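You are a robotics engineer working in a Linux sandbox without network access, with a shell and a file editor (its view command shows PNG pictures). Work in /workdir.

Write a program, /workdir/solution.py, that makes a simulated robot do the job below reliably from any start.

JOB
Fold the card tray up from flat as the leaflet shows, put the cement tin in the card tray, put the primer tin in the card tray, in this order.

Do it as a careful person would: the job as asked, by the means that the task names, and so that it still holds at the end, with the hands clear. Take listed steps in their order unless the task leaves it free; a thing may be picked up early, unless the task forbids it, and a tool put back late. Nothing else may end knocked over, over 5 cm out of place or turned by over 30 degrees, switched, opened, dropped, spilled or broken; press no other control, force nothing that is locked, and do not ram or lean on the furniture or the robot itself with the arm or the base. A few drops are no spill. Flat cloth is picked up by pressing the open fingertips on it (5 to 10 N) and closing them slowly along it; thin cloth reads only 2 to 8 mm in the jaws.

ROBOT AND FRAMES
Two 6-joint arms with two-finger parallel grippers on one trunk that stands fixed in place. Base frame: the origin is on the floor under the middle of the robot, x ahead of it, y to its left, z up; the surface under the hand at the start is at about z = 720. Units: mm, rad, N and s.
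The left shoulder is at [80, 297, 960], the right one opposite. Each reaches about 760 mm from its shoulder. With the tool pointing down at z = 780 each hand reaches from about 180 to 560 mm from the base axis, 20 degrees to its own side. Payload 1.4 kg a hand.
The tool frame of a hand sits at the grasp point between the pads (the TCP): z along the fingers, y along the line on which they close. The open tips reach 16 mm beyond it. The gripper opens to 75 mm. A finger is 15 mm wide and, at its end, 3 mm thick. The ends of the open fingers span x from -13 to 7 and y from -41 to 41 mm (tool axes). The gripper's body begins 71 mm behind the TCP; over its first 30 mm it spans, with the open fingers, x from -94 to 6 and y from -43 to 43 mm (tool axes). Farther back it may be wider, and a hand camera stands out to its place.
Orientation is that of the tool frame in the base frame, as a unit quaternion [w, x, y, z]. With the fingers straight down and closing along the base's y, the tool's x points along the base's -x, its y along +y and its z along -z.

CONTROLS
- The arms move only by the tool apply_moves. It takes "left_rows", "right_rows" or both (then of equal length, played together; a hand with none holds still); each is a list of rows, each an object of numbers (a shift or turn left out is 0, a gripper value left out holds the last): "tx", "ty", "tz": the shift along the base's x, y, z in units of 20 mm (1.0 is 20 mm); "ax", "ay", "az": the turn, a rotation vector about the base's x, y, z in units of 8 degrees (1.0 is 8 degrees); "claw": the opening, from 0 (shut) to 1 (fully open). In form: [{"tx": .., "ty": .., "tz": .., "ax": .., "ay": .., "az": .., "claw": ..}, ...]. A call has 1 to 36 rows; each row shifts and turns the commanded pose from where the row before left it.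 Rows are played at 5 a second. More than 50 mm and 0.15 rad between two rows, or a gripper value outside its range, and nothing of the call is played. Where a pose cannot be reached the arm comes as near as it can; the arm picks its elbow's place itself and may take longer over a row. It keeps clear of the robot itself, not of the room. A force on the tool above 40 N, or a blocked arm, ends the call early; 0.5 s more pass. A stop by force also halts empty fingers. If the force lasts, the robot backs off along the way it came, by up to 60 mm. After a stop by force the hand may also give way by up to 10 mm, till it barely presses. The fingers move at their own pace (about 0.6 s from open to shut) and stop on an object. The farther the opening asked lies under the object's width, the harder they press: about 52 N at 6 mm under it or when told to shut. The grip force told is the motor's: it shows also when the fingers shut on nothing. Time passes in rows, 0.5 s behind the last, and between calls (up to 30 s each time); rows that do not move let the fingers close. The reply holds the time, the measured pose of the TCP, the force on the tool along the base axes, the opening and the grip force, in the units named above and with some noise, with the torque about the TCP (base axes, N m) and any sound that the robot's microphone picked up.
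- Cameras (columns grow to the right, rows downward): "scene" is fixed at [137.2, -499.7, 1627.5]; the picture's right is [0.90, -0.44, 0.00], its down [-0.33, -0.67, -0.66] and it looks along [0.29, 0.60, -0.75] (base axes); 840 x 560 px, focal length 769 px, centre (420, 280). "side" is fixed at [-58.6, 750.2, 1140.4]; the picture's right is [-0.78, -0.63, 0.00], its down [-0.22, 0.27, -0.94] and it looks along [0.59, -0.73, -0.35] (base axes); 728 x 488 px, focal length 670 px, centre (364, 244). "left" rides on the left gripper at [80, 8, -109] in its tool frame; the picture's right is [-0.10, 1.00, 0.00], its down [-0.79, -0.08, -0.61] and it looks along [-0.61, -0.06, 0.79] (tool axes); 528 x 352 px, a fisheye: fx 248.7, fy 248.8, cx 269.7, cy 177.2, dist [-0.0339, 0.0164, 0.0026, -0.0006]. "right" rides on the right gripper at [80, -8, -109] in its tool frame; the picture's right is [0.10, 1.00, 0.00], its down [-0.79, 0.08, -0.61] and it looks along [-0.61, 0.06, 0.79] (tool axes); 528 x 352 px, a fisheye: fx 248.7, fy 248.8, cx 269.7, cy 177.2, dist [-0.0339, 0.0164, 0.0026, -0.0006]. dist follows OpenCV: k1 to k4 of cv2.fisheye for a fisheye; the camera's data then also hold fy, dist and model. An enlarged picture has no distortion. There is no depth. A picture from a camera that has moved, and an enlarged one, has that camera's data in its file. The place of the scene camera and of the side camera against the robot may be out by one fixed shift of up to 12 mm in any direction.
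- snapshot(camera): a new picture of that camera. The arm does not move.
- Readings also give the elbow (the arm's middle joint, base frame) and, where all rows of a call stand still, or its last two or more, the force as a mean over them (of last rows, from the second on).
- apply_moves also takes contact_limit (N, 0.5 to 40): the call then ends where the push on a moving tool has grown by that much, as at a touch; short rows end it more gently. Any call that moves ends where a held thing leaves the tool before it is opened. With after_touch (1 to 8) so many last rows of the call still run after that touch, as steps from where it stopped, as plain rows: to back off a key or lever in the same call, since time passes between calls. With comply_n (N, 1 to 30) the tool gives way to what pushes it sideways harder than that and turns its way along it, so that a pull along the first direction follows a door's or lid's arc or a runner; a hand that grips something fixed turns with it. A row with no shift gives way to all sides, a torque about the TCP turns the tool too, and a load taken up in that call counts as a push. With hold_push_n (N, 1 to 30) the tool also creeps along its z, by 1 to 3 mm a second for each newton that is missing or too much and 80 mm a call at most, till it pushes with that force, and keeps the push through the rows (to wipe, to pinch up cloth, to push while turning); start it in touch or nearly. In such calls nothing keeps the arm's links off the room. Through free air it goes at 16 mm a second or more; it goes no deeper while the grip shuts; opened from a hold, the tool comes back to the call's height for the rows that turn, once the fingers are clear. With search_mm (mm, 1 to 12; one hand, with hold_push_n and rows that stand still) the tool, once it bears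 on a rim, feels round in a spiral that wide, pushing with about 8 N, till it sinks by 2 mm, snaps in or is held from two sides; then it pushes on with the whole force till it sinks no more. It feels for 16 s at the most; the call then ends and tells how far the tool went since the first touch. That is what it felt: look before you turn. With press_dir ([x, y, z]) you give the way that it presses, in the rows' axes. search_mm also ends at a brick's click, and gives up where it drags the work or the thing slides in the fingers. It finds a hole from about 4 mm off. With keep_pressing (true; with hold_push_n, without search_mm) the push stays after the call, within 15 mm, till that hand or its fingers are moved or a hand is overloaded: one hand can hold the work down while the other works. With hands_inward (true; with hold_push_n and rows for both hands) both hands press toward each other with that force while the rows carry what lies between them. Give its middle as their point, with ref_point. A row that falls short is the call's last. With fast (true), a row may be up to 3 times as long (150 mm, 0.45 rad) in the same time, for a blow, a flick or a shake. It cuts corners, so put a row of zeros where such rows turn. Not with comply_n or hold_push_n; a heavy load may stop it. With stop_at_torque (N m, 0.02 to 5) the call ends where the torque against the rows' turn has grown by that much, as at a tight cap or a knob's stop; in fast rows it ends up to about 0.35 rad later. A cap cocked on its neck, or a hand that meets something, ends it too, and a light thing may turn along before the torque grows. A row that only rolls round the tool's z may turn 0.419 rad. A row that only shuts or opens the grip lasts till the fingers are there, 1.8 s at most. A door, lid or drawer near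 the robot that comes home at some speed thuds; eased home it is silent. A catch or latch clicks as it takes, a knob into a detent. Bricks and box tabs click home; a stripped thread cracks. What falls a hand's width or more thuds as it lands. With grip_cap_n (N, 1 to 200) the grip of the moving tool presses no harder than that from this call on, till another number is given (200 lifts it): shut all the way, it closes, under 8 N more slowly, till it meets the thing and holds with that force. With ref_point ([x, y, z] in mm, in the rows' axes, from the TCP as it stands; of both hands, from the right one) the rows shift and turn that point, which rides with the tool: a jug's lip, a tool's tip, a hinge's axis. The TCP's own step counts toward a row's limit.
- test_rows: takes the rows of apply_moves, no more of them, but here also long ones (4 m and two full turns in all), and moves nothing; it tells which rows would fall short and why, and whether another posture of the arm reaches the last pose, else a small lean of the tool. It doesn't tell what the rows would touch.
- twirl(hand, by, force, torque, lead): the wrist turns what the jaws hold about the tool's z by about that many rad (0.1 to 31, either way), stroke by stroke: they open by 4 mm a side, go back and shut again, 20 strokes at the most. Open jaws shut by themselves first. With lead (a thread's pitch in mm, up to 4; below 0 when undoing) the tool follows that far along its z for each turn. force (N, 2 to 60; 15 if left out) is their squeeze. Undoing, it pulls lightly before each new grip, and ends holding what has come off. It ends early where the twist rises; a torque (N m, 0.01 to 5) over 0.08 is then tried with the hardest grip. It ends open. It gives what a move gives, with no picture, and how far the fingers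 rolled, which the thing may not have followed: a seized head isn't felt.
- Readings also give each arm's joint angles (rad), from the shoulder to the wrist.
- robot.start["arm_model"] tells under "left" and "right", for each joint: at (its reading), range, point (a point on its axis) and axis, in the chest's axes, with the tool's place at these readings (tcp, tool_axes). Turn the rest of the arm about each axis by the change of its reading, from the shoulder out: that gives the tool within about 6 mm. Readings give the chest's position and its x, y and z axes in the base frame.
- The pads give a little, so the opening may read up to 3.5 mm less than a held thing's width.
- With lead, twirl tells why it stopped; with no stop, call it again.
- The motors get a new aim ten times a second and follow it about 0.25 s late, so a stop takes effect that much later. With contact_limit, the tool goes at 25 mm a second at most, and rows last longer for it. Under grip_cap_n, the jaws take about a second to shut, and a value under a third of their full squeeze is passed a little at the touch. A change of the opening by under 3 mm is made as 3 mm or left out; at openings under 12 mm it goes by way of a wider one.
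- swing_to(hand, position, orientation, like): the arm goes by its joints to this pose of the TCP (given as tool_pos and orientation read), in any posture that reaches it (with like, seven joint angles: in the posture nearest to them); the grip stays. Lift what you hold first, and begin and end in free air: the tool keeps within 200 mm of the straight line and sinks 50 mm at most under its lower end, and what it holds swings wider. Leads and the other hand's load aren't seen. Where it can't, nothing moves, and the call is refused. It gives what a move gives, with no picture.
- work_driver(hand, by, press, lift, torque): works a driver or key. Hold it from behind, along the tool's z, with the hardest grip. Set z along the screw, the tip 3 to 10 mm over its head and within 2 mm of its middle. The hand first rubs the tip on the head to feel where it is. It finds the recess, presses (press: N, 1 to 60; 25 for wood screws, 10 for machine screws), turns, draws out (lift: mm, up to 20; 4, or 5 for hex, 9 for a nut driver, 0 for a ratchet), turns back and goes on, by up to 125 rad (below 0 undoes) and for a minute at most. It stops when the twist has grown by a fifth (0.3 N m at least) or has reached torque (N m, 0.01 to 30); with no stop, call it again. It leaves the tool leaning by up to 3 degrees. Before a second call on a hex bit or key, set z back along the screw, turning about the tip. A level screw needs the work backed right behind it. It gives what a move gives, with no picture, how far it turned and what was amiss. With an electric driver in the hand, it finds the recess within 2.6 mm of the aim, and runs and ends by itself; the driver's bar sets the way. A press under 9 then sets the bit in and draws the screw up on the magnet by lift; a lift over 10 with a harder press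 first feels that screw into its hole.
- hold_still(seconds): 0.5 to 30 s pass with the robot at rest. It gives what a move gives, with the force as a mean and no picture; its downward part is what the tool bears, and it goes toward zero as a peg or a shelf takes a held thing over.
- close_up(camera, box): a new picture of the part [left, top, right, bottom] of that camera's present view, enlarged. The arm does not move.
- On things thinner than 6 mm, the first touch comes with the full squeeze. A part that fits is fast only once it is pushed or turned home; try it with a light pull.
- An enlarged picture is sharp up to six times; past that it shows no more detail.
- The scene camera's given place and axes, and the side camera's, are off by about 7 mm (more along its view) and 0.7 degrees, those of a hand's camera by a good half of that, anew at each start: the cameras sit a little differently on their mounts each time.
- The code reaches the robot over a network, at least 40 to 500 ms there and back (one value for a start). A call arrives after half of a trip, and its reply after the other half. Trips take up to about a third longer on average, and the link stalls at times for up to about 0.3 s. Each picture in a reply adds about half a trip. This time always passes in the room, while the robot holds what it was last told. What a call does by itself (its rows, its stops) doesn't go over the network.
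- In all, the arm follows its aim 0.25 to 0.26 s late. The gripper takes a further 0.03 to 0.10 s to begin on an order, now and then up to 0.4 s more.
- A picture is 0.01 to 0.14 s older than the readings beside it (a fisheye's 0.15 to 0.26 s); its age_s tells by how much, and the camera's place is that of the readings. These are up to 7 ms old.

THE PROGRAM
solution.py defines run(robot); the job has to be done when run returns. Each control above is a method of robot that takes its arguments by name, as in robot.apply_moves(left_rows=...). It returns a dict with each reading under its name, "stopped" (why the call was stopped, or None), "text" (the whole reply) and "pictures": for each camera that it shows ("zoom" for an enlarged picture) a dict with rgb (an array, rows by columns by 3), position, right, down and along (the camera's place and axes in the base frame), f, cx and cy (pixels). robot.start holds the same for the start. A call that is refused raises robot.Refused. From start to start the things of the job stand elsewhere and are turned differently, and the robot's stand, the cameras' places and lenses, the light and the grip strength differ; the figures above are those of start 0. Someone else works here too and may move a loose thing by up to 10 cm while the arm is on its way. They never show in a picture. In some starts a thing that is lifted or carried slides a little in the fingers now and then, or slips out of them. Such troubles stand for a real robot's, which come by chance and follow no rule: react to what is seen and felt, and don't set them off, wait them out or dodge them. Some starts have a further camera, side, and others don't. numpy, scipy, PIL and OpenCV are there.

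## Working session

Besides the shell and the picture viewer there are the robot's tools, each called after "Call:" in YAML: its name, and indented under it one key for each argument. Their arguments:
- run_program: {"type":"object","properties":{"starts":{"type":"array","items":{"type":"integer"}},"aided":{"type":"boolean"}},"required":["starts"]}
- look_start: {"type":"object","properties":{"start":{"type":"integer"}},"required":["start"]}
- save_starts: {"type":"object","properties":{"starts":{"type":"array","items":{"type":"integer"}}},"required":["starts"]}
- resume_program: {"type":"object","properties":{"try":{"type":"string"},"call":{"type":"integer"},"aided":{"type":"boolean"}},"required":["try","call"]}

Start 0 reads:
time: 0.0
left_tool_pos: [374.5, 238.5, 930.6]
left_orientation: [0.003, 0.0, 1.0, -0.001]
left_wrist_force: [-0.9, -0.4, 0.6]
left_wrist_torque: [-0.01, -0.02, -0.01]
left_opening: 75.1
left_gripper_force: 0.1
left_joint angles: [0.169, 0.358, 0.0, 1.597, 1.182, 1.569, 0.169]
left_elbow: [171.1, 280.9, 1206.9]
right_tool_pos: [363.7, -469.9, 929.3]
right_orientation: [0.002, 0.001, 1.0, -0.009]
right_wrist_force: [0.1, -0.3, -0.5]
right_wrist_torque: [-0.02, 0.0, 0.01]
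right_opening: 75.1
right_gripper_force: 0.1
right_joint angles: [-0.449, 0.445, 0.0, 1.478, 1.208, 1.585, -0.447]
right_elbow: [181.1, -358.1, 1197.9]
chest position: [-0.1, 0.0, 960.0]
chest axes: [[1.0, 0.0, 0.0], [0.0, 1.0, 0.0], [0.0, 0.0, 1.0]]
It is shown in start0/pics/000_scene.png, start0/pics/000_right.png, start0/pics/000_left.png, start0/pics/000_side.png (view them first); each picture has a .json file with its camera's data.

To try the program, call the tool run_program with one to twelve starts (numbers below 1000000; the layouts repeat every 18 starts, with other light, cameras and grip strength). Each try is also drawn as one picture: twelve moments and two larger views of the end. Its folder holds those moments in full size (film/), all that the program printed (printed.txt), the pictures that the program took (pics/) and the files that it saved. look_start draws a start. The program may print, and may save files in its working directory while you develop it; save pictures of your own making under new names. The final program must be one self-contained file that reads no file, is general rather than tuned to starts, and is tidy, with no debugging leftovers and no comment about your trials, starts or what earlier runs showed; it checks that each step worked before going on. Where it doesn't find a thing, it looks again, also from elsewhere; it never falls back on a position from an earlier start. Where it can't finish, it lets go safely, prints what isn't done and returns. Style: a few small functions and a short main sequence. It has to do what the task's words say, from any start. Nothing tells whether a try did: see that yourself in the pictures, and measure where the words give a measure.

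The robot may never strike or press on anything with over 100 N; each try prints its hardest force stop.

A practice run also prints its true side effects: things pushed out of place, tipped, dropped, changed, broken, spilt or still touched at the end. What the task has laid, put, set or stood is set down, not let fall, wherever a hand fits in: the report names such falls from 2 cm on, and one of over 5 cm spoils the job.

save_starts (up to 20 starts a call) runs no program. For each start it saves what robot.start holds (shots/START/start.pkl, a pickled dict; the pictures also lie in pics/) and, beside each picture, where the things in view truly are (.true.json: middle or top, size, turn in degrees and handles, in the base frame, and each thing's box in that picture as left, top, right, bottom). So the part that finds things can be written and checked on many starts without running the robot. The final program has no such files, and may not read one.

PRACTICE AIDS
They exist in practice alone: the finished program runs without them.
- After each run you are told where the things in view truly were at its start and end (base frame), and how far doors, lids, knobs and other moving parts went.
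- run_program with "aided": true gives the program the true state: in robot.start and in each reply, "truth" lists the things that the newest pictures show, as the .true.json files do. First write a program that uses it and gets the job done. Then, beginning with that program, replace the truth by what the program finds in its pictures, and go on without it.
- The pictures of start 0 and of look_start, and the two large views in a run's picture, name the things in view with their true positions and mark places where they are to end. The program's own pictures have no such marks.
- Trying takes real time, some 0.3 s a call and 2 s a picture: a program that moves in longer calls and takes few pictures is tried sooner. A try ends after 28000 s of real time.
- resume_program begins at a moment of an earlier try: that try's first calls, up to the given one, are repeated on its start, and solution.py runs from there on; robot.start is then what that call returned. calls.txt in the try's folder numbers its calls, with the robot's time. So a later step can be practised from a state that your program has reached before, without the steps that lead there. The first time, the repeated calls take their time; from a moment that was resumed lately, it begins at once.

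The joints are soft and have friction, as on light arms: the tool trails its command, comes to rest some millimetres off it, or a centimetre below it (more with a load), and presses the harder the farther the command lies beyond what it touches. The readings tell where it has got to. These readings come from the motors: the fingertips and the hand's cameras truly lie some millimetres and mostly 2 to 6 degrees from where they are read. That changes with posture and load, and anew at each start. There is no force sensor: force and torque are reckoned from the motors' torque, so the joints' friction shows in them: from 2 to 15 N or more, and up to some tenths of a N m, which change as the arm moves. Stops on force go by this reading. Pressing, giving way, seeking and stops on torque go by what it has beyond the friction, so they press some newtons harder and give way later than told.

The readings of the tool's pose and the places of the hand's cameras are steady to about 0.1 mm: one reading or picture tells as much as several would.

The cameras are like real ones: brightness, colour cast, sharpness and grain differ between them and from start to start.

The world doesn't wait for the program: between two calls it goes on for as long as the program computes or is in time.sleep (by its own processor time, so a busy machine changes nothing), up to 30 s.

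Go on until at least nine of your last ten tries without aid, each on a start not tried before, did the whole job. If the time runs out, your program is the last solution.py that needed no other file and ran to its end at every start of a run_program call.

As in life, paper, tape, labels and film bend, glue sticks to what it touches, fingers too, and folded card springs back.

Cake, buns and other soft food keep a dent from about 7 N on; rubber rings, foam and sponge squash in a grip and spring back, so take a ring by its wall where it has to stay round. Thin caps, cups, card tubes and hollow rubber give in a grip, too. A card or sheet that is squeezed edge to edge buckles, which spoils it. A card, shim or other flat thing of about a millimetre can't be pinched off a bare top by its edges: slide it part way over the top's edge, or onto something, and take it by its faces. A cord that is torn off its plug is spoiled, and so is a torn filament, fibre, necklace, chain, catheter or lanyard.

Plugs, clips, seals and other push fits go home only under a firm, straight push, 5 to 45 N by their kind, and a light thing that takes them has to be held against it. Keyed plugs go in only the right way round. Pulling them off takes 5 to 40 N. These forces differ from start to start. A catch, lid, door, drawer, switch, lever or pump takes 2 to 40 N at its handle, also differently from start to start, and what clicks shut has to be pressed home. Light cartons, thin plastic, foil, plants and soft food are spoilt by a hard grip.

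```bash
cd /workdir && ls -laR . | head -50 && cat start0/pics/*.json; nproc; free -g; python3 --version; python3 -c "import numpy, scipy, cv2, PIL; print(numpy.__version__, scipy.__version__, cv2.__version__, PIL.__version__)"
```

```text
.:
total 16
drwxr-xr-x  4 agent agent 4096 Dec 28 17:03 .
drwxr-xr-x 22 root  root  4096 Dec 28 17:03 ..
drwxr-xr-x  2 agent agent 4096 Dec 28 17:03 pics
drwxr-xr-x  3 agent agent 4096 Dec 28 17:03 start0

./pics:
total 8
drwxr-xr-x 2 agent agent 4096 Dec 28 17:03 .
drwxr-xr-x 4 agent agent 4096 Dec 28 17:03 ..

./start0:
total 12
drwxr-xr-x 3 agent agent 4096 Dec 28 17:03 .
drwxr-xr-x 4 agent agent 4096 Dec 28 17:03 ..
drwxr-xr-x 2 agent agent 4096 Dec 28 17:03 pics

./start0/pics:
total 1764
drwxr-xr-x 2 agent agent   4096 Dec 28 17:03 .
drwxr-xr-x 3 agent agent   4096 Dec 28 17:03 ..
-rw-r--r-- 1 agent agent    274 Jan  1  1970 000_left.json
-rw-r--r-- 1 agent agent 274782 Jan  1  1970 000_left.png
-rw-r--r-- 1 agent agent    274 Jan  1  1970 000_right.json
-rw-r--r-- 1 agent agent 250644 Jan  1  1970 000_right.png
-rw-r--r-- 1 agent agent    194 Jan  1  1970 000_scene.json
-rw-r--r-- 1 agent agent 751464 Jan  1  1970 000_scene.png
-rw-r--r-- 1 agent agent    197 Jan  1  1970 000_side.json
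-rw-r--r-- 1 agent agent 492914 Jan  1  1970 000_side.png
{"position": [293.7, 246.5, 1039.0], "right": [0.0987, 0.9951, -0.0014], "down": [0.7826, -0.0767, 0.6177], "along": [0.6146, -0.062, -0.7863], "f": 248.7, "cx": 269.7, "cy": 177.2, "fy": 248.8, "dist": [-0.0339, 0.0164, 0.0026, -0.0006], "model": "fisheye", "age_s": 0.171}{"position": [283.3, -475.6, 1038.4], "right": [-0.0956, 0.9953, -0.0182], "down": [0.7837, 0.0866, 0.615], "along": [0.6137, 0.0446, -0.7883], "f": 248.7, "cx": 269.7, "cy": 177.2, "fy": 248.8, "dist": [-0.0339, 0.0164, 0.0026, -0.0006], "model": "fisheye", "age_s": 0.185}{"position": [137.2, -499.7, 1627.5], "right": [0.8996, -0.4367, 0.0], "down": [-0.3266, -0.6727, -0.664], "along": [0.29, 0.5973, -0.7477], "f": 769.3, "cx": 420.0, "cy": 280.0, "age_s": 0.121}{"position": [-58.6, 750.2, 1140.4], "right": [-0.7771, -0.6294, 0.0], "down": [-0.2176, 0.2687, -0.9383], "along": [0.5906, -0.7292, -0.3457], "f": 670.4, "cx": 364.0, "cy": 244.0, "age_s": 0.122}2
               total        used        free      shared  buff/cache   available
Mem:               3           0           3           0           0           3
Swap:              0           0           0
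Python 3.13.15
2.3.5 1.16.1 4.12.0 12.3.0
```

View /workdir/start0/pics/000_scene.png

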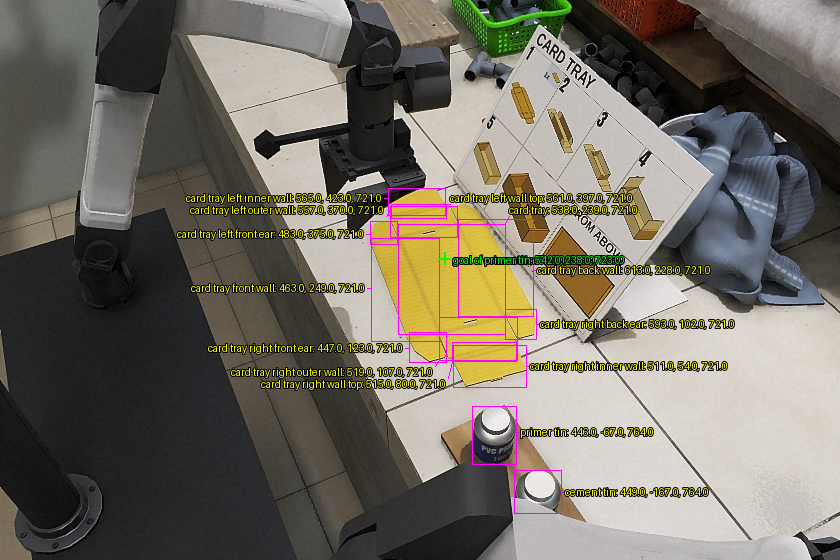

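View /workdir/start0/pics/000_right.png

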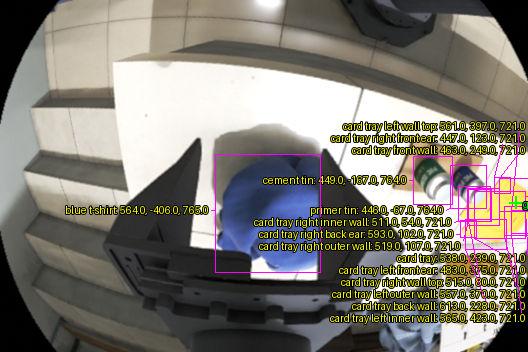

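View /workdir/start0/pics/000_left.png

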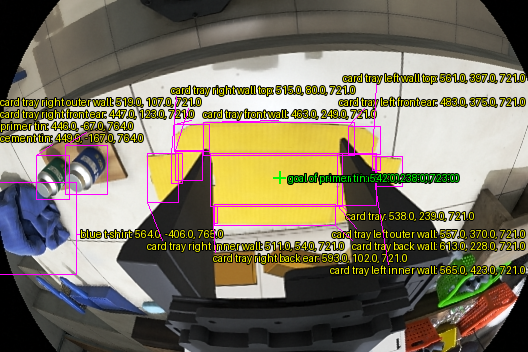

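View /workdir/start0/pics/000_side.png

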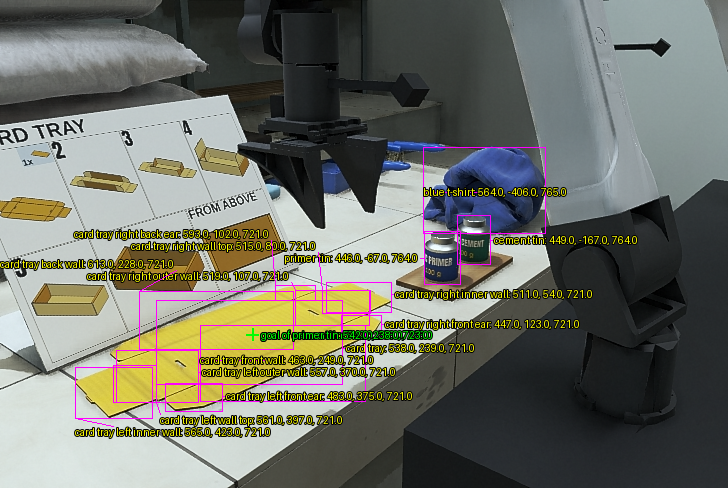

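Call:
save_starts:
  starts: [0,1,2,3,4,5,6,7,8,9,10,11,12,13,14,15,16,17]

```text
shots/0: start.pkl, pics/000_scene.true.json, pics/000_right.true.json, pics/000_left.true.json, pics/000_side.true.json
shots/1: start.pkl, pics/000_scene.true.json, pics/000_right.true.json, pics/000_left.true.json, pics/000_side.true.json
shots/2: start.pkl, pics/000_scene.true.json, pics/000_right.true.json, pics/000_left.true.json, pics/000_side.true.json
shots/3: start.pkl, pics/000_scene.true.json, pics/000_right.true.json, pics/000_left.true.json, pics/000_side.true.json
shots/4: start.pkl, pics/000_scene.true.json, pics/000_right.true.json, pics/000_left.true.json, pics/000_side.true.json
shots/5: start.pkl, pics/000_scene.true.json, pics/000_right.true.json, pics/000_left.true.json, pics/000_side.true.json
shots/6: start.pkl, pics/000_scene.true.json, pics/000_right.true.json, pics/000_left.true.json, pics/000_side.true.json
shots/7: start.pkl, pics/000_scene.true.json, pics/000_right.true.json, pics/000_left.true.json, pics/000_side.true.json
shots/8: start.pkl, pics/000_scene.true.json, pics/000_right.true.json, pics/000_left.true.json, pics/000_side.true.json
shots/9: start.pkl, pics/000_scene.true.json, pics/000_right.true.json, pics/000_left.true.json, pics/000_side.true.json
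shots/10: start.pkl, pics/000_scene.true.json, pics/000_right.true.json, pics/000_left.true.json, pics/000_side.true.json
shots/11: start.pkl, pics/000_scene.true.json, pics/000_right.true.json, pics/000_left.true.json, pics/000_side.true.json
shots/12: start.pkl, pics/000_scene.true.json, pics/000_right.true.json, pics/000_left.true.json, pics/000_side.true.json
shots/13: start.pkl, pics/000_scene.true.json, pics/000_right.true.json, pics/000_left.true.json, pics/000_side.true.json
shots/14: start.pkl, pics/000_scene.true.json, pics/000_right.true.json, pics/000_left.true.json, pics/000_side.true.json
shots/15: start.pkl, pics/000_scene.true.json, pics/000_right.true.json, pics/000_left.true.json, pics/000_side.true.json
shots/16: start.pkl, pics/000_scene.true.json, pics/000_right.true.json, pics/000_left.true.json, pics/000_side.true.json
shots/17: start.pkl, pics/000_scene.true.json, pics/000_right.true.json, pics/000_left.true.json, pics/000_side.true.json
```

```bash
cd /workdir && ls shots/0 shots/0/pics && cat shots/0/pics/000_scene.true.json && python3 -c "
import pickle
d=pickle.load(open('shots/0/start.pkl','rb'))
for k,v in d.items():
    if k!='pictures': print(k, ':', v)
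    else:
        for c,p in v.items(): print(c, {a:(b.shape if a=='rgb' else b) for a,b in p.items()})
"
```

```text
shots/0:
pics
start.pkl

shots/0/pics:
000_left.json
000_left.png
000_left.true.json
000_right.json
000_right.png
000_right.true.json
000_scene.json
000_scene.png
000_scene.true.json
000_side.json
000_side.png
000_side.true.json
{"time_s": 0.0, "things": [{"name": "card tray", "centre": [538.0, 239.0, 721.0], "size": [216.0, 103.0, 3.0], "yaw": -98.0, "tilt": 0, "foot_top_z": [720.0, 723.0], "box": [398, 224, 505, 334]}, {"name": "cement tin", "centre": [449.0, -167.0, 764.0], "size": [52.0, 52.0, 70.0], "yaw": 1.0, "tilt": 0, "foot_top_z": [729.0, 799.0], "box": [514, 470, 561, 513]}, {"name": "card tray inside", "top": [542.0, 238.0, 723.0], "size": [172.0, 76.0], "yaw": -98.0}, {"name": "primer tin", "centre": [446.0, -67.0, 764.0], "size": [52.0, 52.0, 70.0], "yaw": 1.0, "tilt": 0, "foot_top_z": [729.0, 799.0], "box": [472, 406, 516, 464]}, {"name": "card tray front wall", "centre": [463.0, 249.0, 721.0], "moves": "turns", "axis": [0.14, 0.99, 0.0], "pivot": [487.0, 246.0, 721.0], "now": -0.0, "shut_open": [90.0, 0.0], "box": [371, 238, 439, 341]}, {"name": "card tray right front ear", "centre": [447.0, 123.0, 721.0], "handles": [[448.0, 106.0, 721.0]], "moves": "turns", "axis": [-0.99, 0.14, 0.0], "pivot": [448.0, 146.0, 721.0], "now": 0.0, "shut_open": [90.0, 0.0], "box": [409, 332, 446, 362]}, {"name": "blue t-shirt", "centre": [564.0, -406.0, 765.0], "corners": [[644.0, -311.0, 725.0], [518.0, -288.0, 730.0], [476.0, -491.0, 788.0], [659.0, -509.0, 735.0]], "top_z": 861.0, "own_corners": [[663.0, -450.0, 722.0], [630.0, -431.0, 721.0], [660.0, -366.0, 750.0], [661.0, -381.0, 724.0]], "lies_open": 0.12, "neck": [505.0, -384.0, 798.0]}, {"name": "card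 tray left front ear", "centre": [483.0, 375.0, 721.0], "handles": [[489.0, 392.0, 721.0]], "moves": "turns", "axis": [0.99, -0.14, 0.0], "pivot": [477.0, 353.0, 721.0], "now": 0.0, "shut_open": [90.0, 0.0], "box": [370, 221, 397, 244]}, {"name": "card tray right outer wall", "centre": [519.0, 107.0, 721.0], "moves": "turns", "axis": [-0.99, 0.14, 0.0], "pivot": [523.0, 131.0, 721.0], "now": 0.0, "shut_open": [90.0, 0.0], "box": [439, 317, 517, 360]}, {"name": "card tray right wall top", "centre": [515.0, 80.0, 721.0], "moves": "turns", "axis": [-0.99, 0.14, 0.0], "pivot": [516.0, 84.0, 721.0], "now": -0.0, "shut_open": [90.0, 0.0], "box": [452, 342, 516, 361]}, {"name": "card tray left outer wall", "centre": [557.0, 370.0, 721.0], "moves": "turns", "axis": [0.99, -0.14, 0.0], "pivot": [553.0, 346.0, 721.0], "now": 0.0, "shut_open": [90.0, 0.0], "box": [390, 206, 457, 237]}, {"name": "card tray right inner wall", "centre": [511.0, 54.0, 721.0], "handles": [[509.0, 38.0, 721.0]], "moves": "turns", "axis": [-0.99, 0.14, 0.0], "pivot": [515.0, 77.0, 721.0], "now": -0.0, "shut_open": [90.0, 0.0], "box": [453, 345, 526, 387]}, {"name": "card tray back wall", "centre": [613.0, 228.0, 721.0], "moves": "turns", "axis": [-0.14, -0.99, 0.0], "pivot": [589.0, 231.0, 721.0], "now": -0.0, "shut_open": [90.0, 0.0], "box": [458, 219, 533, 316]}, {"name": "card tray left wall top", "centre": [561.0, 397.0, 721.0], "moves": "turns", "axis": [0.99, -0.14, 0.0], "pivot": [560.0, 393.0, 721.0], "now": -0.0, "shut_open": [90.0, 0.0], "box": [391, 204, 446, 218]}, {"name": "card tray right back ear", "centre": [593.0, 102.0, 721.0], "handles": [[587.0, 86.0, 721.0]], "moves": "turns", "axis": [-0.99, 0.14, 0.0], "pivot": [599.0, 124.0, 721.0], "now": 0.0, "shut_open": [90.0, 0.0], "box": [505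, 309, 536, 339]}, {"name": "card tray left inner wall", "centre": [565.0, 423.0, 721.0], "handles": [[567.0, 439.0, 721.0]], "moves": "turns", "axis": [0.99, -0.14, 0.0], "pivot": [561.0, 400.0, 721.0], "now": -0.0, "shut_open": [90.0, 0.0], "box": [388, 188, 445, 215]}]}stopped : None
text : time: 0.0
left_tool_pos: [374.5, 238.5, 930.6]
left_orientation: [0.003, 0.0, 1.0, -0.001]
left_wrist_force: [-0.9, -0.4, 0.6]
left_wrist_torque: [-0.01, -0.02, -0.01]
left_opening: 75.1
left_gripper_force: 0.1
left_joint angles: [0.169, 0.358, 0.0, 1.597, 1.182, 1.569, 0.169]
left_elbow: [171.1, 280.9, 1206.9]
right_tool_pos: [363.7, -469.9, 929.3]
right_orientation: [0.002, 0.001, 1.0, -0.009]
right_wrist_force: [0.1, -0.3, -0.5]
right_wrist_torque: [-0.02, 0.0, 0.01]
right_opening: 75.1
right_gripper_force: 0.1
right_joint angles: [-0.449, 0.445, 0.0, 1.478, 1.208, 1.585, -0.447]
right_elbow: [181.1, -358.1, 1197.9]
chest position: [-0.1, 0.0, 960.0]
chest axes: [[1.0, 0.0, 0.0], [0.0, 1.0, 0.0], [0.0, 0.0, 1.0]]
time : 0.0
left_tool_pos : [374.5, 238.5, 930.6]
left_orientation : [0.003, 0.0, 1.0, -0.001]
left_wrist_force : [-0.9, -0.4, 0.6]
left_wrist_torque : [-0.01, -0.02, -0.01]
left_opening : 75.1
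left_gripper_force : 0.1
left_joint angles : [0.169, 0.358, 0.0, 1.597, 1.182, 1.569, 0.169]
left_elbow : [171.1, 280.9, 1206.9]
right_tool_pos : [363.7, -469.9, 929.3]
right_orientation : [0.002, 0.001, 1.0, -0.009]
right_wrist_force : [0.1, -0.3, -0.5]
right_wrist_torque : [-0.02, 0.0, 0.01]
right_opening : 75.1
right_gripper_force : 0.1
right_joint angles : [-0.449, 0.445, 0.0, 1.478, 1.208, 1.585, -0.447]
right_elbow : [181.1, -358.1, 1197.9]
chest position : [-0.1, 0.0, 960.0]
chest axes : [[1.0, 0.0, 0.0], [0.0, 1.0, 0.0], [0.0, 0.0, 1.0]]
scene {'position': array([ 137.2, -499.7, 1627.5]), 'right': array([ 0.8996, -0.4367,  0.    ]), 'down': array([-0.3266, -0.6727, -0.664 ]), 'along': array([ 0.29  ,  0.5973, -0.7477]), 'f': 769.3, 'cx': 420.0, 'cy': 280.0, 'age_s': 0.121, 'rgb': (560, 840, 3)}
right {'position': array([ 283.3, -475.6, 1038.4]), 'right': array([-0.0956,  0.9953, -0.0182]), 'down': array([0.7837, 0.0866, 0.615 ]), 'along': array([ 0.6137,  0.0446, -0.7883]), 'f': 248.7, 'cx': 269.7, 'cy': 177.2, 'fy': 248.8, 'dist': array([-0.0339,  0.0164,  0.0026, -0.0006]), 'model': 'fisheye', 'age_s': 0.185, 'rgb': (352, 528, 3)}
left {'position': array([ 293.7,  246.5, 1039. ]), 'right': array([ 0.0987,  0.9951, -0.0014]), 'down': array([ 0.7826, -0.0767,  0.6177]), 'along': array([ 0.6146, -0.062 , -0.7863]), 'f': 248.7, 'cx': 269.7, 'cy': 177.2, 'fy': 248.8, 'dist': array([-0.0339,  0.0164,  0.0026, -0.0006]), 'model': 'fisheye', 'age_s': 0.171, 'rgb': (352, 528, 3)}
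side {'position': array([ -58.6,  750.2, 1140.4]), 'right': array([-0.7771, -0.6294,  0.    ]), 'down': array([-0.2176,  0.2687, -0.9383]), 'along': array([ 0.5906, -0.7292, -0.3457]), 'f': 670.4, 'cx': 364.0, 'cy': 244.0, 'age_s': 0.122, 'rgb': (488, 728, 3)}
arm_model : {'left': {'at': [0.16912, 0.35832, 0.0, 1.59628, 1.18141, 1.56957, 0.1686], 'range': [[-2.58309, 3.01942], [-1.53589, 2.05949], [0.0, 0.0], [0.03491, 3.05433], [-1.53589, 1.53589], [0.03491, 3.10669], [-2.05949, 2.05949]], 'point': [[60.0, 300.0, -40.9], [79.7, 296.6, 0.0], [79.7, 296.6, 0.0], [171.0, 281.0, 247.2], [417.1, 239.0, 211.1], [456.4, 232.3, 137.3], [417.7, 238.9, 101.8]], 'axis': [[0.0, 0.0, -1.0], [0.1683, 0.9857, 0.0], [0.0, 0.0, 0.0], [0.1683, 0.9857, 0.0], [0.1683, 0.9857, 0.0], [0.9857, -0.1683, 0.0056], [-0.0053, 0.0022, 1.0]], 'slides': [False, False, False, False, False, False, False], 'tcp': [374.4, 238.6, -29.4], 'tool_axes': [[-1.0, 0.0005, -0.0053], [0.0005, 1.0, -0.0022], [0.0053, -0.0022, -1.0]]}, 'right': {'at': [-0.44855, 0.44593, 0.0, 1.47794, 1.2069, 1.58546, -0.44663], 'range': [[-2.58309, 3.01942], [-1.53589, 2.05949], [0.0, 0.0], [0.03491, 3.05433], [-1.53589, 1.53589], [0.03491, 3.10669], [-2.05949, 2.05949]], 'point': [[60.0, -300.0, -40.9], [78.0, -308.6, 0.0], [78.0, -308.6, 0.0], [180.6, -358.0, 238.2], [406.5, -466.7, 209.8], [442.8, -484.2, 136.2], [407.3, -467.7, 100.5]], 'axis': [[0.0, 0.0, 1.0], [0.4336, 0.9011, 0.0], [0.0, 0.0, 0.0], [0.4336, 0.9011, 0.0], [0.4336, 0.9011, 0.0], [-0.9011, 0.4336, -0.0109], [0.0034, -0.018, -0.9998]], 'slides': [False, False, False, False, False, False, False], 'tcp': [363.8, -470.0, -30.6], 'tool_axes': [[-1.0, 0.0018, -0.0035], [0.0019, 0.9998, -0.018], [0.0034, -0.018, -0.9998]]}}
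```

View /workdir/shots/0/pics/000_scene.png

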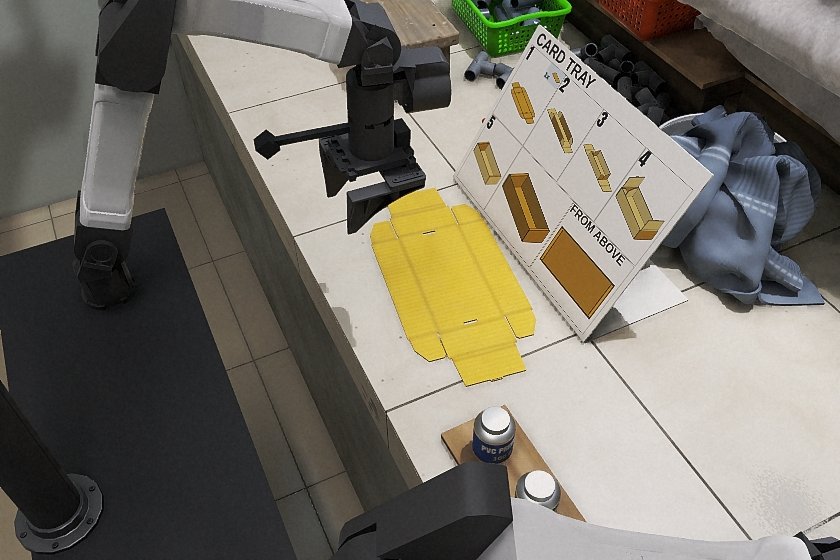

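```bash
cd /workdir && mkdir -p dev && cat > dev/overview.py <<'EOF'
import json, pickle, numpy as np
from PIL import Image
for s in range(18):
    d=pickle.load(open(f'shots/{s}/start.pkl','rb'))
    T={}
    for c in ['scene','left','right','side']:
        try:
            for t in json.load(open(f'shots/{s}/pics/000_{c}.true.json'))['things']: T.setdefault(t['name'],t)
        except FileNotFoundError: pass
    print(s, list(d['pictures']), 'L',d['left_tool_pos'],'R',d['right_tool_pos'], 'chest', d['chest position'])
    for n,t in T.items():
        if n.startswith('card tray ') : continue
        print('    ',n,t.get('centre'),t.get('size'),t.get('yaw'),t.get('foot_top_z'))
for k in range(3):
    im=Image.new('RGB',(1680,1680))
    for i in range(6):
        im.paste(Image.open(f'shots/{k*6+i}/pics/000_scene.png').resize((840,560)),((i%2)*840,(i//2)*560))
    im.save(f'dev/ov{k}.png')
EOF
python3 dev/overview.py
```

```text
0 ['scene', 'right', 'left', 'side'] L [374.5, 238.5, 930.6] R [363.7, -469.9, 929.3] chest [-0.1, 0.0, 960.0]
     card tray [538.0, 239.0, 721.0] [216.0, 103.0, 3.0] -98.0 [720.0, 723.0]
     cement tin [449.0, -167.0, 764.0] [52.0, 52.0, 70.0] 1.0 [729.0, 799.0]
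     primer tin [446.0, -67.0, 764.0] [52.0, 52.0, 70.0] 1.0 [729.0, 799.0]
     blue t-shirt [564.0, -406.0, 765.0] None None None
1 ['scene', 'right', 'left', 'side'] L [315.5, 312.1, 933.2] R [389.1, -421.6, 927.3] chest [0.1, -0.1, 959.8]
     card tray [427.0, 320.0, 721.0] [216.0, 103.0, 3.0] -101.0 [720.0, 723.0]
     cement tin [460.0, -123.0, 764.0] [52.0, 52.0, 70.0] 63.0 [729.0, 799.0]
     primer tin [371.0, -77.0, 764.0] [52.0, 52.0, 70.0] 63.0 [729.0, 799.0]
     blue t-shirt [513.0, -406.0, 765.0] None None None
2 ['scene', 'right', 'left', 'side'] L [252.9, 475.5, 967.3] R [270.5, -451.4, 1001.6] chest [0.1, -0.0, 960.0]
     card tray [470.0, 183.0, 721.0] [216.0, 103.0, 3.0] -90.0 [720.0, 723.0]
     cement tin [418.0, -167.0, 764.0] [52.0, 52.0, 70.0] -148.0 [729.0, 799.0]
     primer tin [472.0, -251.0, 764.0] [52.0, 52.0, 70.0] -148.0 [729.0, 799.0]
     blue t-shirt [513.0, -506.0, 765.0] None None None
     tin board [445.0, -209.0, 724.0] [100.0, 200.0, 9.0] -148.0 [720.0, 729.0]
3 ['scene', 'right', 'left', 'side'] L [255.9, 471.4, 992.6] R [336.7, -518.3, 933.7] chest [-0.2, -0.0, 960.0]
     card tray [515.0, 175.0, 721.0] [216.0, 103.0, 3.0] -96.0 [720.0, 723.0]
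     cement tin [521.0, -180.0, 764.0] [52.0, 52.0, 70.0] 138.0 [729.0, 799.0]
     primer tin [453.0, -254.0, 764.0] [52.0, 52.0, 70.0] 138.0 [729.0, 799.0]
     blue t-shirt [563.0, -506.0, 765.0] None None None
     tin board [487.0, -217.0, 724.0] [100.0, 200.0, 9.0] 138.0 [720.0, 729.0]
4 ['scene', 'right', 'left', 'side'] L [347.9, 183.2, 933.2] R [356.0, -489.2, 931.8] chest [0.0, 0.1, 959.8]
     card tray [406.0, 227.0, 721.0] [216.0, 103.0, 3.0] -74.0 [720.0, 723.0]
     cement tin [454.0, -227.0, 764.0] [52.0, 52.0, 70.0] -49.0 [729.0, 799.0]
     primer tin [530.0, -161.0, 764.0] [52.0, 52.0, 70.0] -49.0 [729.0, 799.0]
     blue t-shirt [464.0, -506.0, 765.0] None None None
5 ['scene', 'right', 'left', 'side'] L [354.8, 175.7, 933.0] R [357.2, -487.4, 932.6] chest [-0.1, -0.2, 959.8]
     card tray [393.0, 189.0, 721.0] [216.0, 103.0, 3.0] -105.0 [720.0, 723.0]
     cement tin [367.0, -176.0, 764.0] [52.0, 52.0, 70.0] -51.0 [729.0, 799.0]
     primer tin [444.0, -112.0, 764.0] [52.0, 52.0, 70.0] -51.0 [729.0, 799.0]
     blue t-shirt [463.0, -406.0, 765.0] None None None
6 ['scene', 'right', 'left', 'side'] L [282.5, 435.0, 986.9] R [238.3, -489.1, 970.9] chest [0.1, -0.1, 959.9]
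     card tray [444.0, 86.0, 721.0] [216.0, 103.0, 3.0] -84.0 [720.0, 723.0]
     cement tin [438.0, -319.0, 764.0] [52.0, 52.0, 70.0] 29.0 [729.0, 799.0]
     primer tin [389.0, -232.0, 764.0] [52.0, 52.0, 70.0] 29.0 [729.0, 799.0]
     blue t-shirt [463.0, -556.0, 765.0] None None None
     tin board [413.0, -275.0, 724.0] [100.0, 200.0, 9.0] 29.0 [720.0, 729.0]
7 ['scene', 'right', 'left', 'side'] L [354.2, 177.7, 932.5] R [339.9, -517.3, 928.9] chest [-0.1, 0.1, 959.9]
     card tray [465.0, 178.0, 721.0] [216.0, 103.0, 3.0] -77.0 [720.0, 723.0]
     cement tin [504.0, -233.0, 764.0] [52.0, 52.0, 70.0] 73.0 [729.0, 799.0]
     primer tin [408.0, -203.0, 764.0] [52.0, 52.0, 70.0] 73.0 [729.0, 799.0]
     blue t-shirt [513.0, -506.0, 765.0] None None None
8 ['scene', 'right', 'left', 'side'] L [333.8, 212.4, 956.1] R [358.3, -483.8, 933.4] chest [0.1, 0.1, 960.0]
     card tray [448.0, 215.0, 721.0] [216.0, 103.0, 3.0] 112.0 [720.0, 723.0]
     cement tin [503.0, -155.0, 764.0] [52.0, 52.0, 70.0] -70.0 [729.0, 799.0]
     primer tin [597.0, -121.0, 764.0] [52.0, 52.0, 70.0] -70.0 [729.0, 799.0]
     blue t-shirt [513.0, -456.0, 765.0] None None None
9 ['scene', 'right', 'left', 'side'] L [356.1, 307.8, 931.3] R [302.4, -390.4, 971.9] chest [0.0, -0.1, 960.0]
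     card tray [387.0, 292.0, 721.0] [216.0, 103.0, 3.0] 64.0 [720.0, 723.0]
     cement tin [475.0, -94.0, 764.0] [52.0, 52.0, 70.0] 95.0 [729.0, 799.0]
     primer tin [375.0, -104.0, 764.0] [52.0, 52.0, 70.0] 95.0 [729.0, 799.0]
     blue t-shirt [464.0, -406.0, 765.0] None None None
10 ['scene', 'right', 'left', 'side'] L [256.8, 92.3, 1007.3] R [334.3, -516.4, 931.6] chest [0.0, -0.1, 960.0]
     card tray [383.0, 128.0, 721.0] [216.0, 103.0, 3.0] -105.0 [720.0, 723.0]
     cement tin [565.0, -157.0, 764.0] [52.0, 52.0, 70.0] 85.0 [729.0, 799.0]
     primer tin [466.0, -148.0, 764.0] [52.0, 52.0, 70.0] 85.0 [729.0, 799.0]
     blue t-shirt [463.0, -506.0, 765.0] None None None
11 ['scene', 'right', 'left', 'side'] L [323.4, 317.6, 983.4] R [301.9, -388.8, 961.4] chest [-0.4, 0.0, 959.8]
     card tray [466.0, 311.0, 721.0] [216.0, 103.0, 3.0] -99.0 [720.0, 723.0]
     cement tin [520.0, -46.0, 764.0] [52.0, 52.0, 70.0] -71.0 [729.0, 799.0]
     primer tin [614.0, -14.0, 764.0] [52.0, 52.0, 70.0] -71.0 [729.0, 799.0]
     blue t-shirt [514.0, -356.0, 765.0] None None None
12 ['scene', 'right', 'left', 'side'] L [251.8, 592.5, 933.0] R [300.8, -399.7, 990.7] chest [-0.0, -0.1, 960.1]
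     card tray [483.0, 283.0, 721.0] [216.0, 103.0, 3.0] -82.0 [720.0, 723.0]
     cement tin [483.0, -102.0, 764.0] [52.0, 52.0, 70.0] -25.0 [729.0, 799.0]
     primer tin [526.0, -12.0, 764.0] [52.0, 52.0, 70.0] -25.0 [729.0, 799.0]
     blue t-shirt [513.0, -356.0, 765.0] None None None
13 ['scene', 'right', 'left', 'side'] L [325.6, 221.8, 988.7] R [375.1, -441.9, 929.3] chest [-0.0, -0.2, 960.0]
     card tray [442.0, 273.0, 721.0] [216.0, 103.0, 3.0] -95.0 [720.0, 723.0]
     cement tin [483.0, -54.0, 764.0] [52.0, 52.0, 70.0] -116.0 [729.0, 799.0]
     primer tin [573.0, -97.0, 764.0] [52.0, 52.0, 70.0] -116.0 [729.0, 799.0]
     blue t-shirt [463.0, -406.0, 765.0] None None None
     leaflet [650.0, 240.0, 853.0] [420.0, 193.0, 265.0] -90.0 [720.0, 985.0]
14 ['scene', 'right', 'left', 'side'] L [357.4, 165.5, 934.5] R [270.8, -450.1, 983.4] chest [0.1, 0.0, 959.9]
     card tray [377.0, 121.0, 721.0] [216.0, 103.0, 3.0] -110.0 [720.0, 723.0]
     cement tin [530.0, -112.0, 764.0] [52.0, 52.0, 70.0] 99.0 [729.0, 799.0]
     primer tin [432.0, -128.0, 764.0] [52.0, 52.0, 70.0] 99.0 [729.0, 799.0]
     blue t-shirt [463.0, -456.0, 765.0] None None None
15 ['scene', 'right', 'left', 'side'] L [270.9, 360.8, 1001.5] R [404.7, -370.6, 927.4] chest [0.1, 0.0, 959.8]
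     card tray [382.0, 384.0, 721.0] [216.0, 103.0, 3.0] 106.0 [720.0, 723.0]
     cement tin [346.0, -28.0, 764.0] [52.0, 52.0, 70.0] -100.0 [729.0, 799.0]
     primer tin [445.0, -45.0, 764.0] [52.0, 52.0, 70.0] -100.0 [729.0, 799.0]
     blue t-shirt [463.0, -356.0, 765.0] None None None
16 ['scene', 'right', 'left', 'side'] L [370.8, 132.0, 932.3] R [258.9, -470.4, 988.8] chest [0.1, -0.1, 960.0]
     card tray [488.0, 136.0, 721.0] [216.0, 103.0, 3.0] -65.0 [720.0, 723.0]
     cement tin [533.0, -253.0, 764.0] [52.0, 52.0, 70.0] 69.0 [729.0, 799.0]
     primer tin [440.0, -217.0, 764.0] [52.0, 52.0, 70.0] 69.0 [729.0, 799.0]
17 ['scene', 'right', 'left', 'side'] L [326.7, 220.7, 932.0] R [375.4, -449.2, 931.8] chest [-0.1, -0.1, 960.0]
     card tray [421.0, 262.0, 721.0] [216.0, 103.0, 3.0] -91.0 [720.0, 723.0]
     cement tin [475.0, -132.0, 764.0] [52.0, 52.0, 70.0] 69.0 [729.0, 799.0]
     primer tin [382.0, -96.0, 764.0] [52.0, 52.0, 70.0] 69.0 [729.0, 799.0]
     blue t-shirt [463.0, -406.0, 765.0] None None None
```

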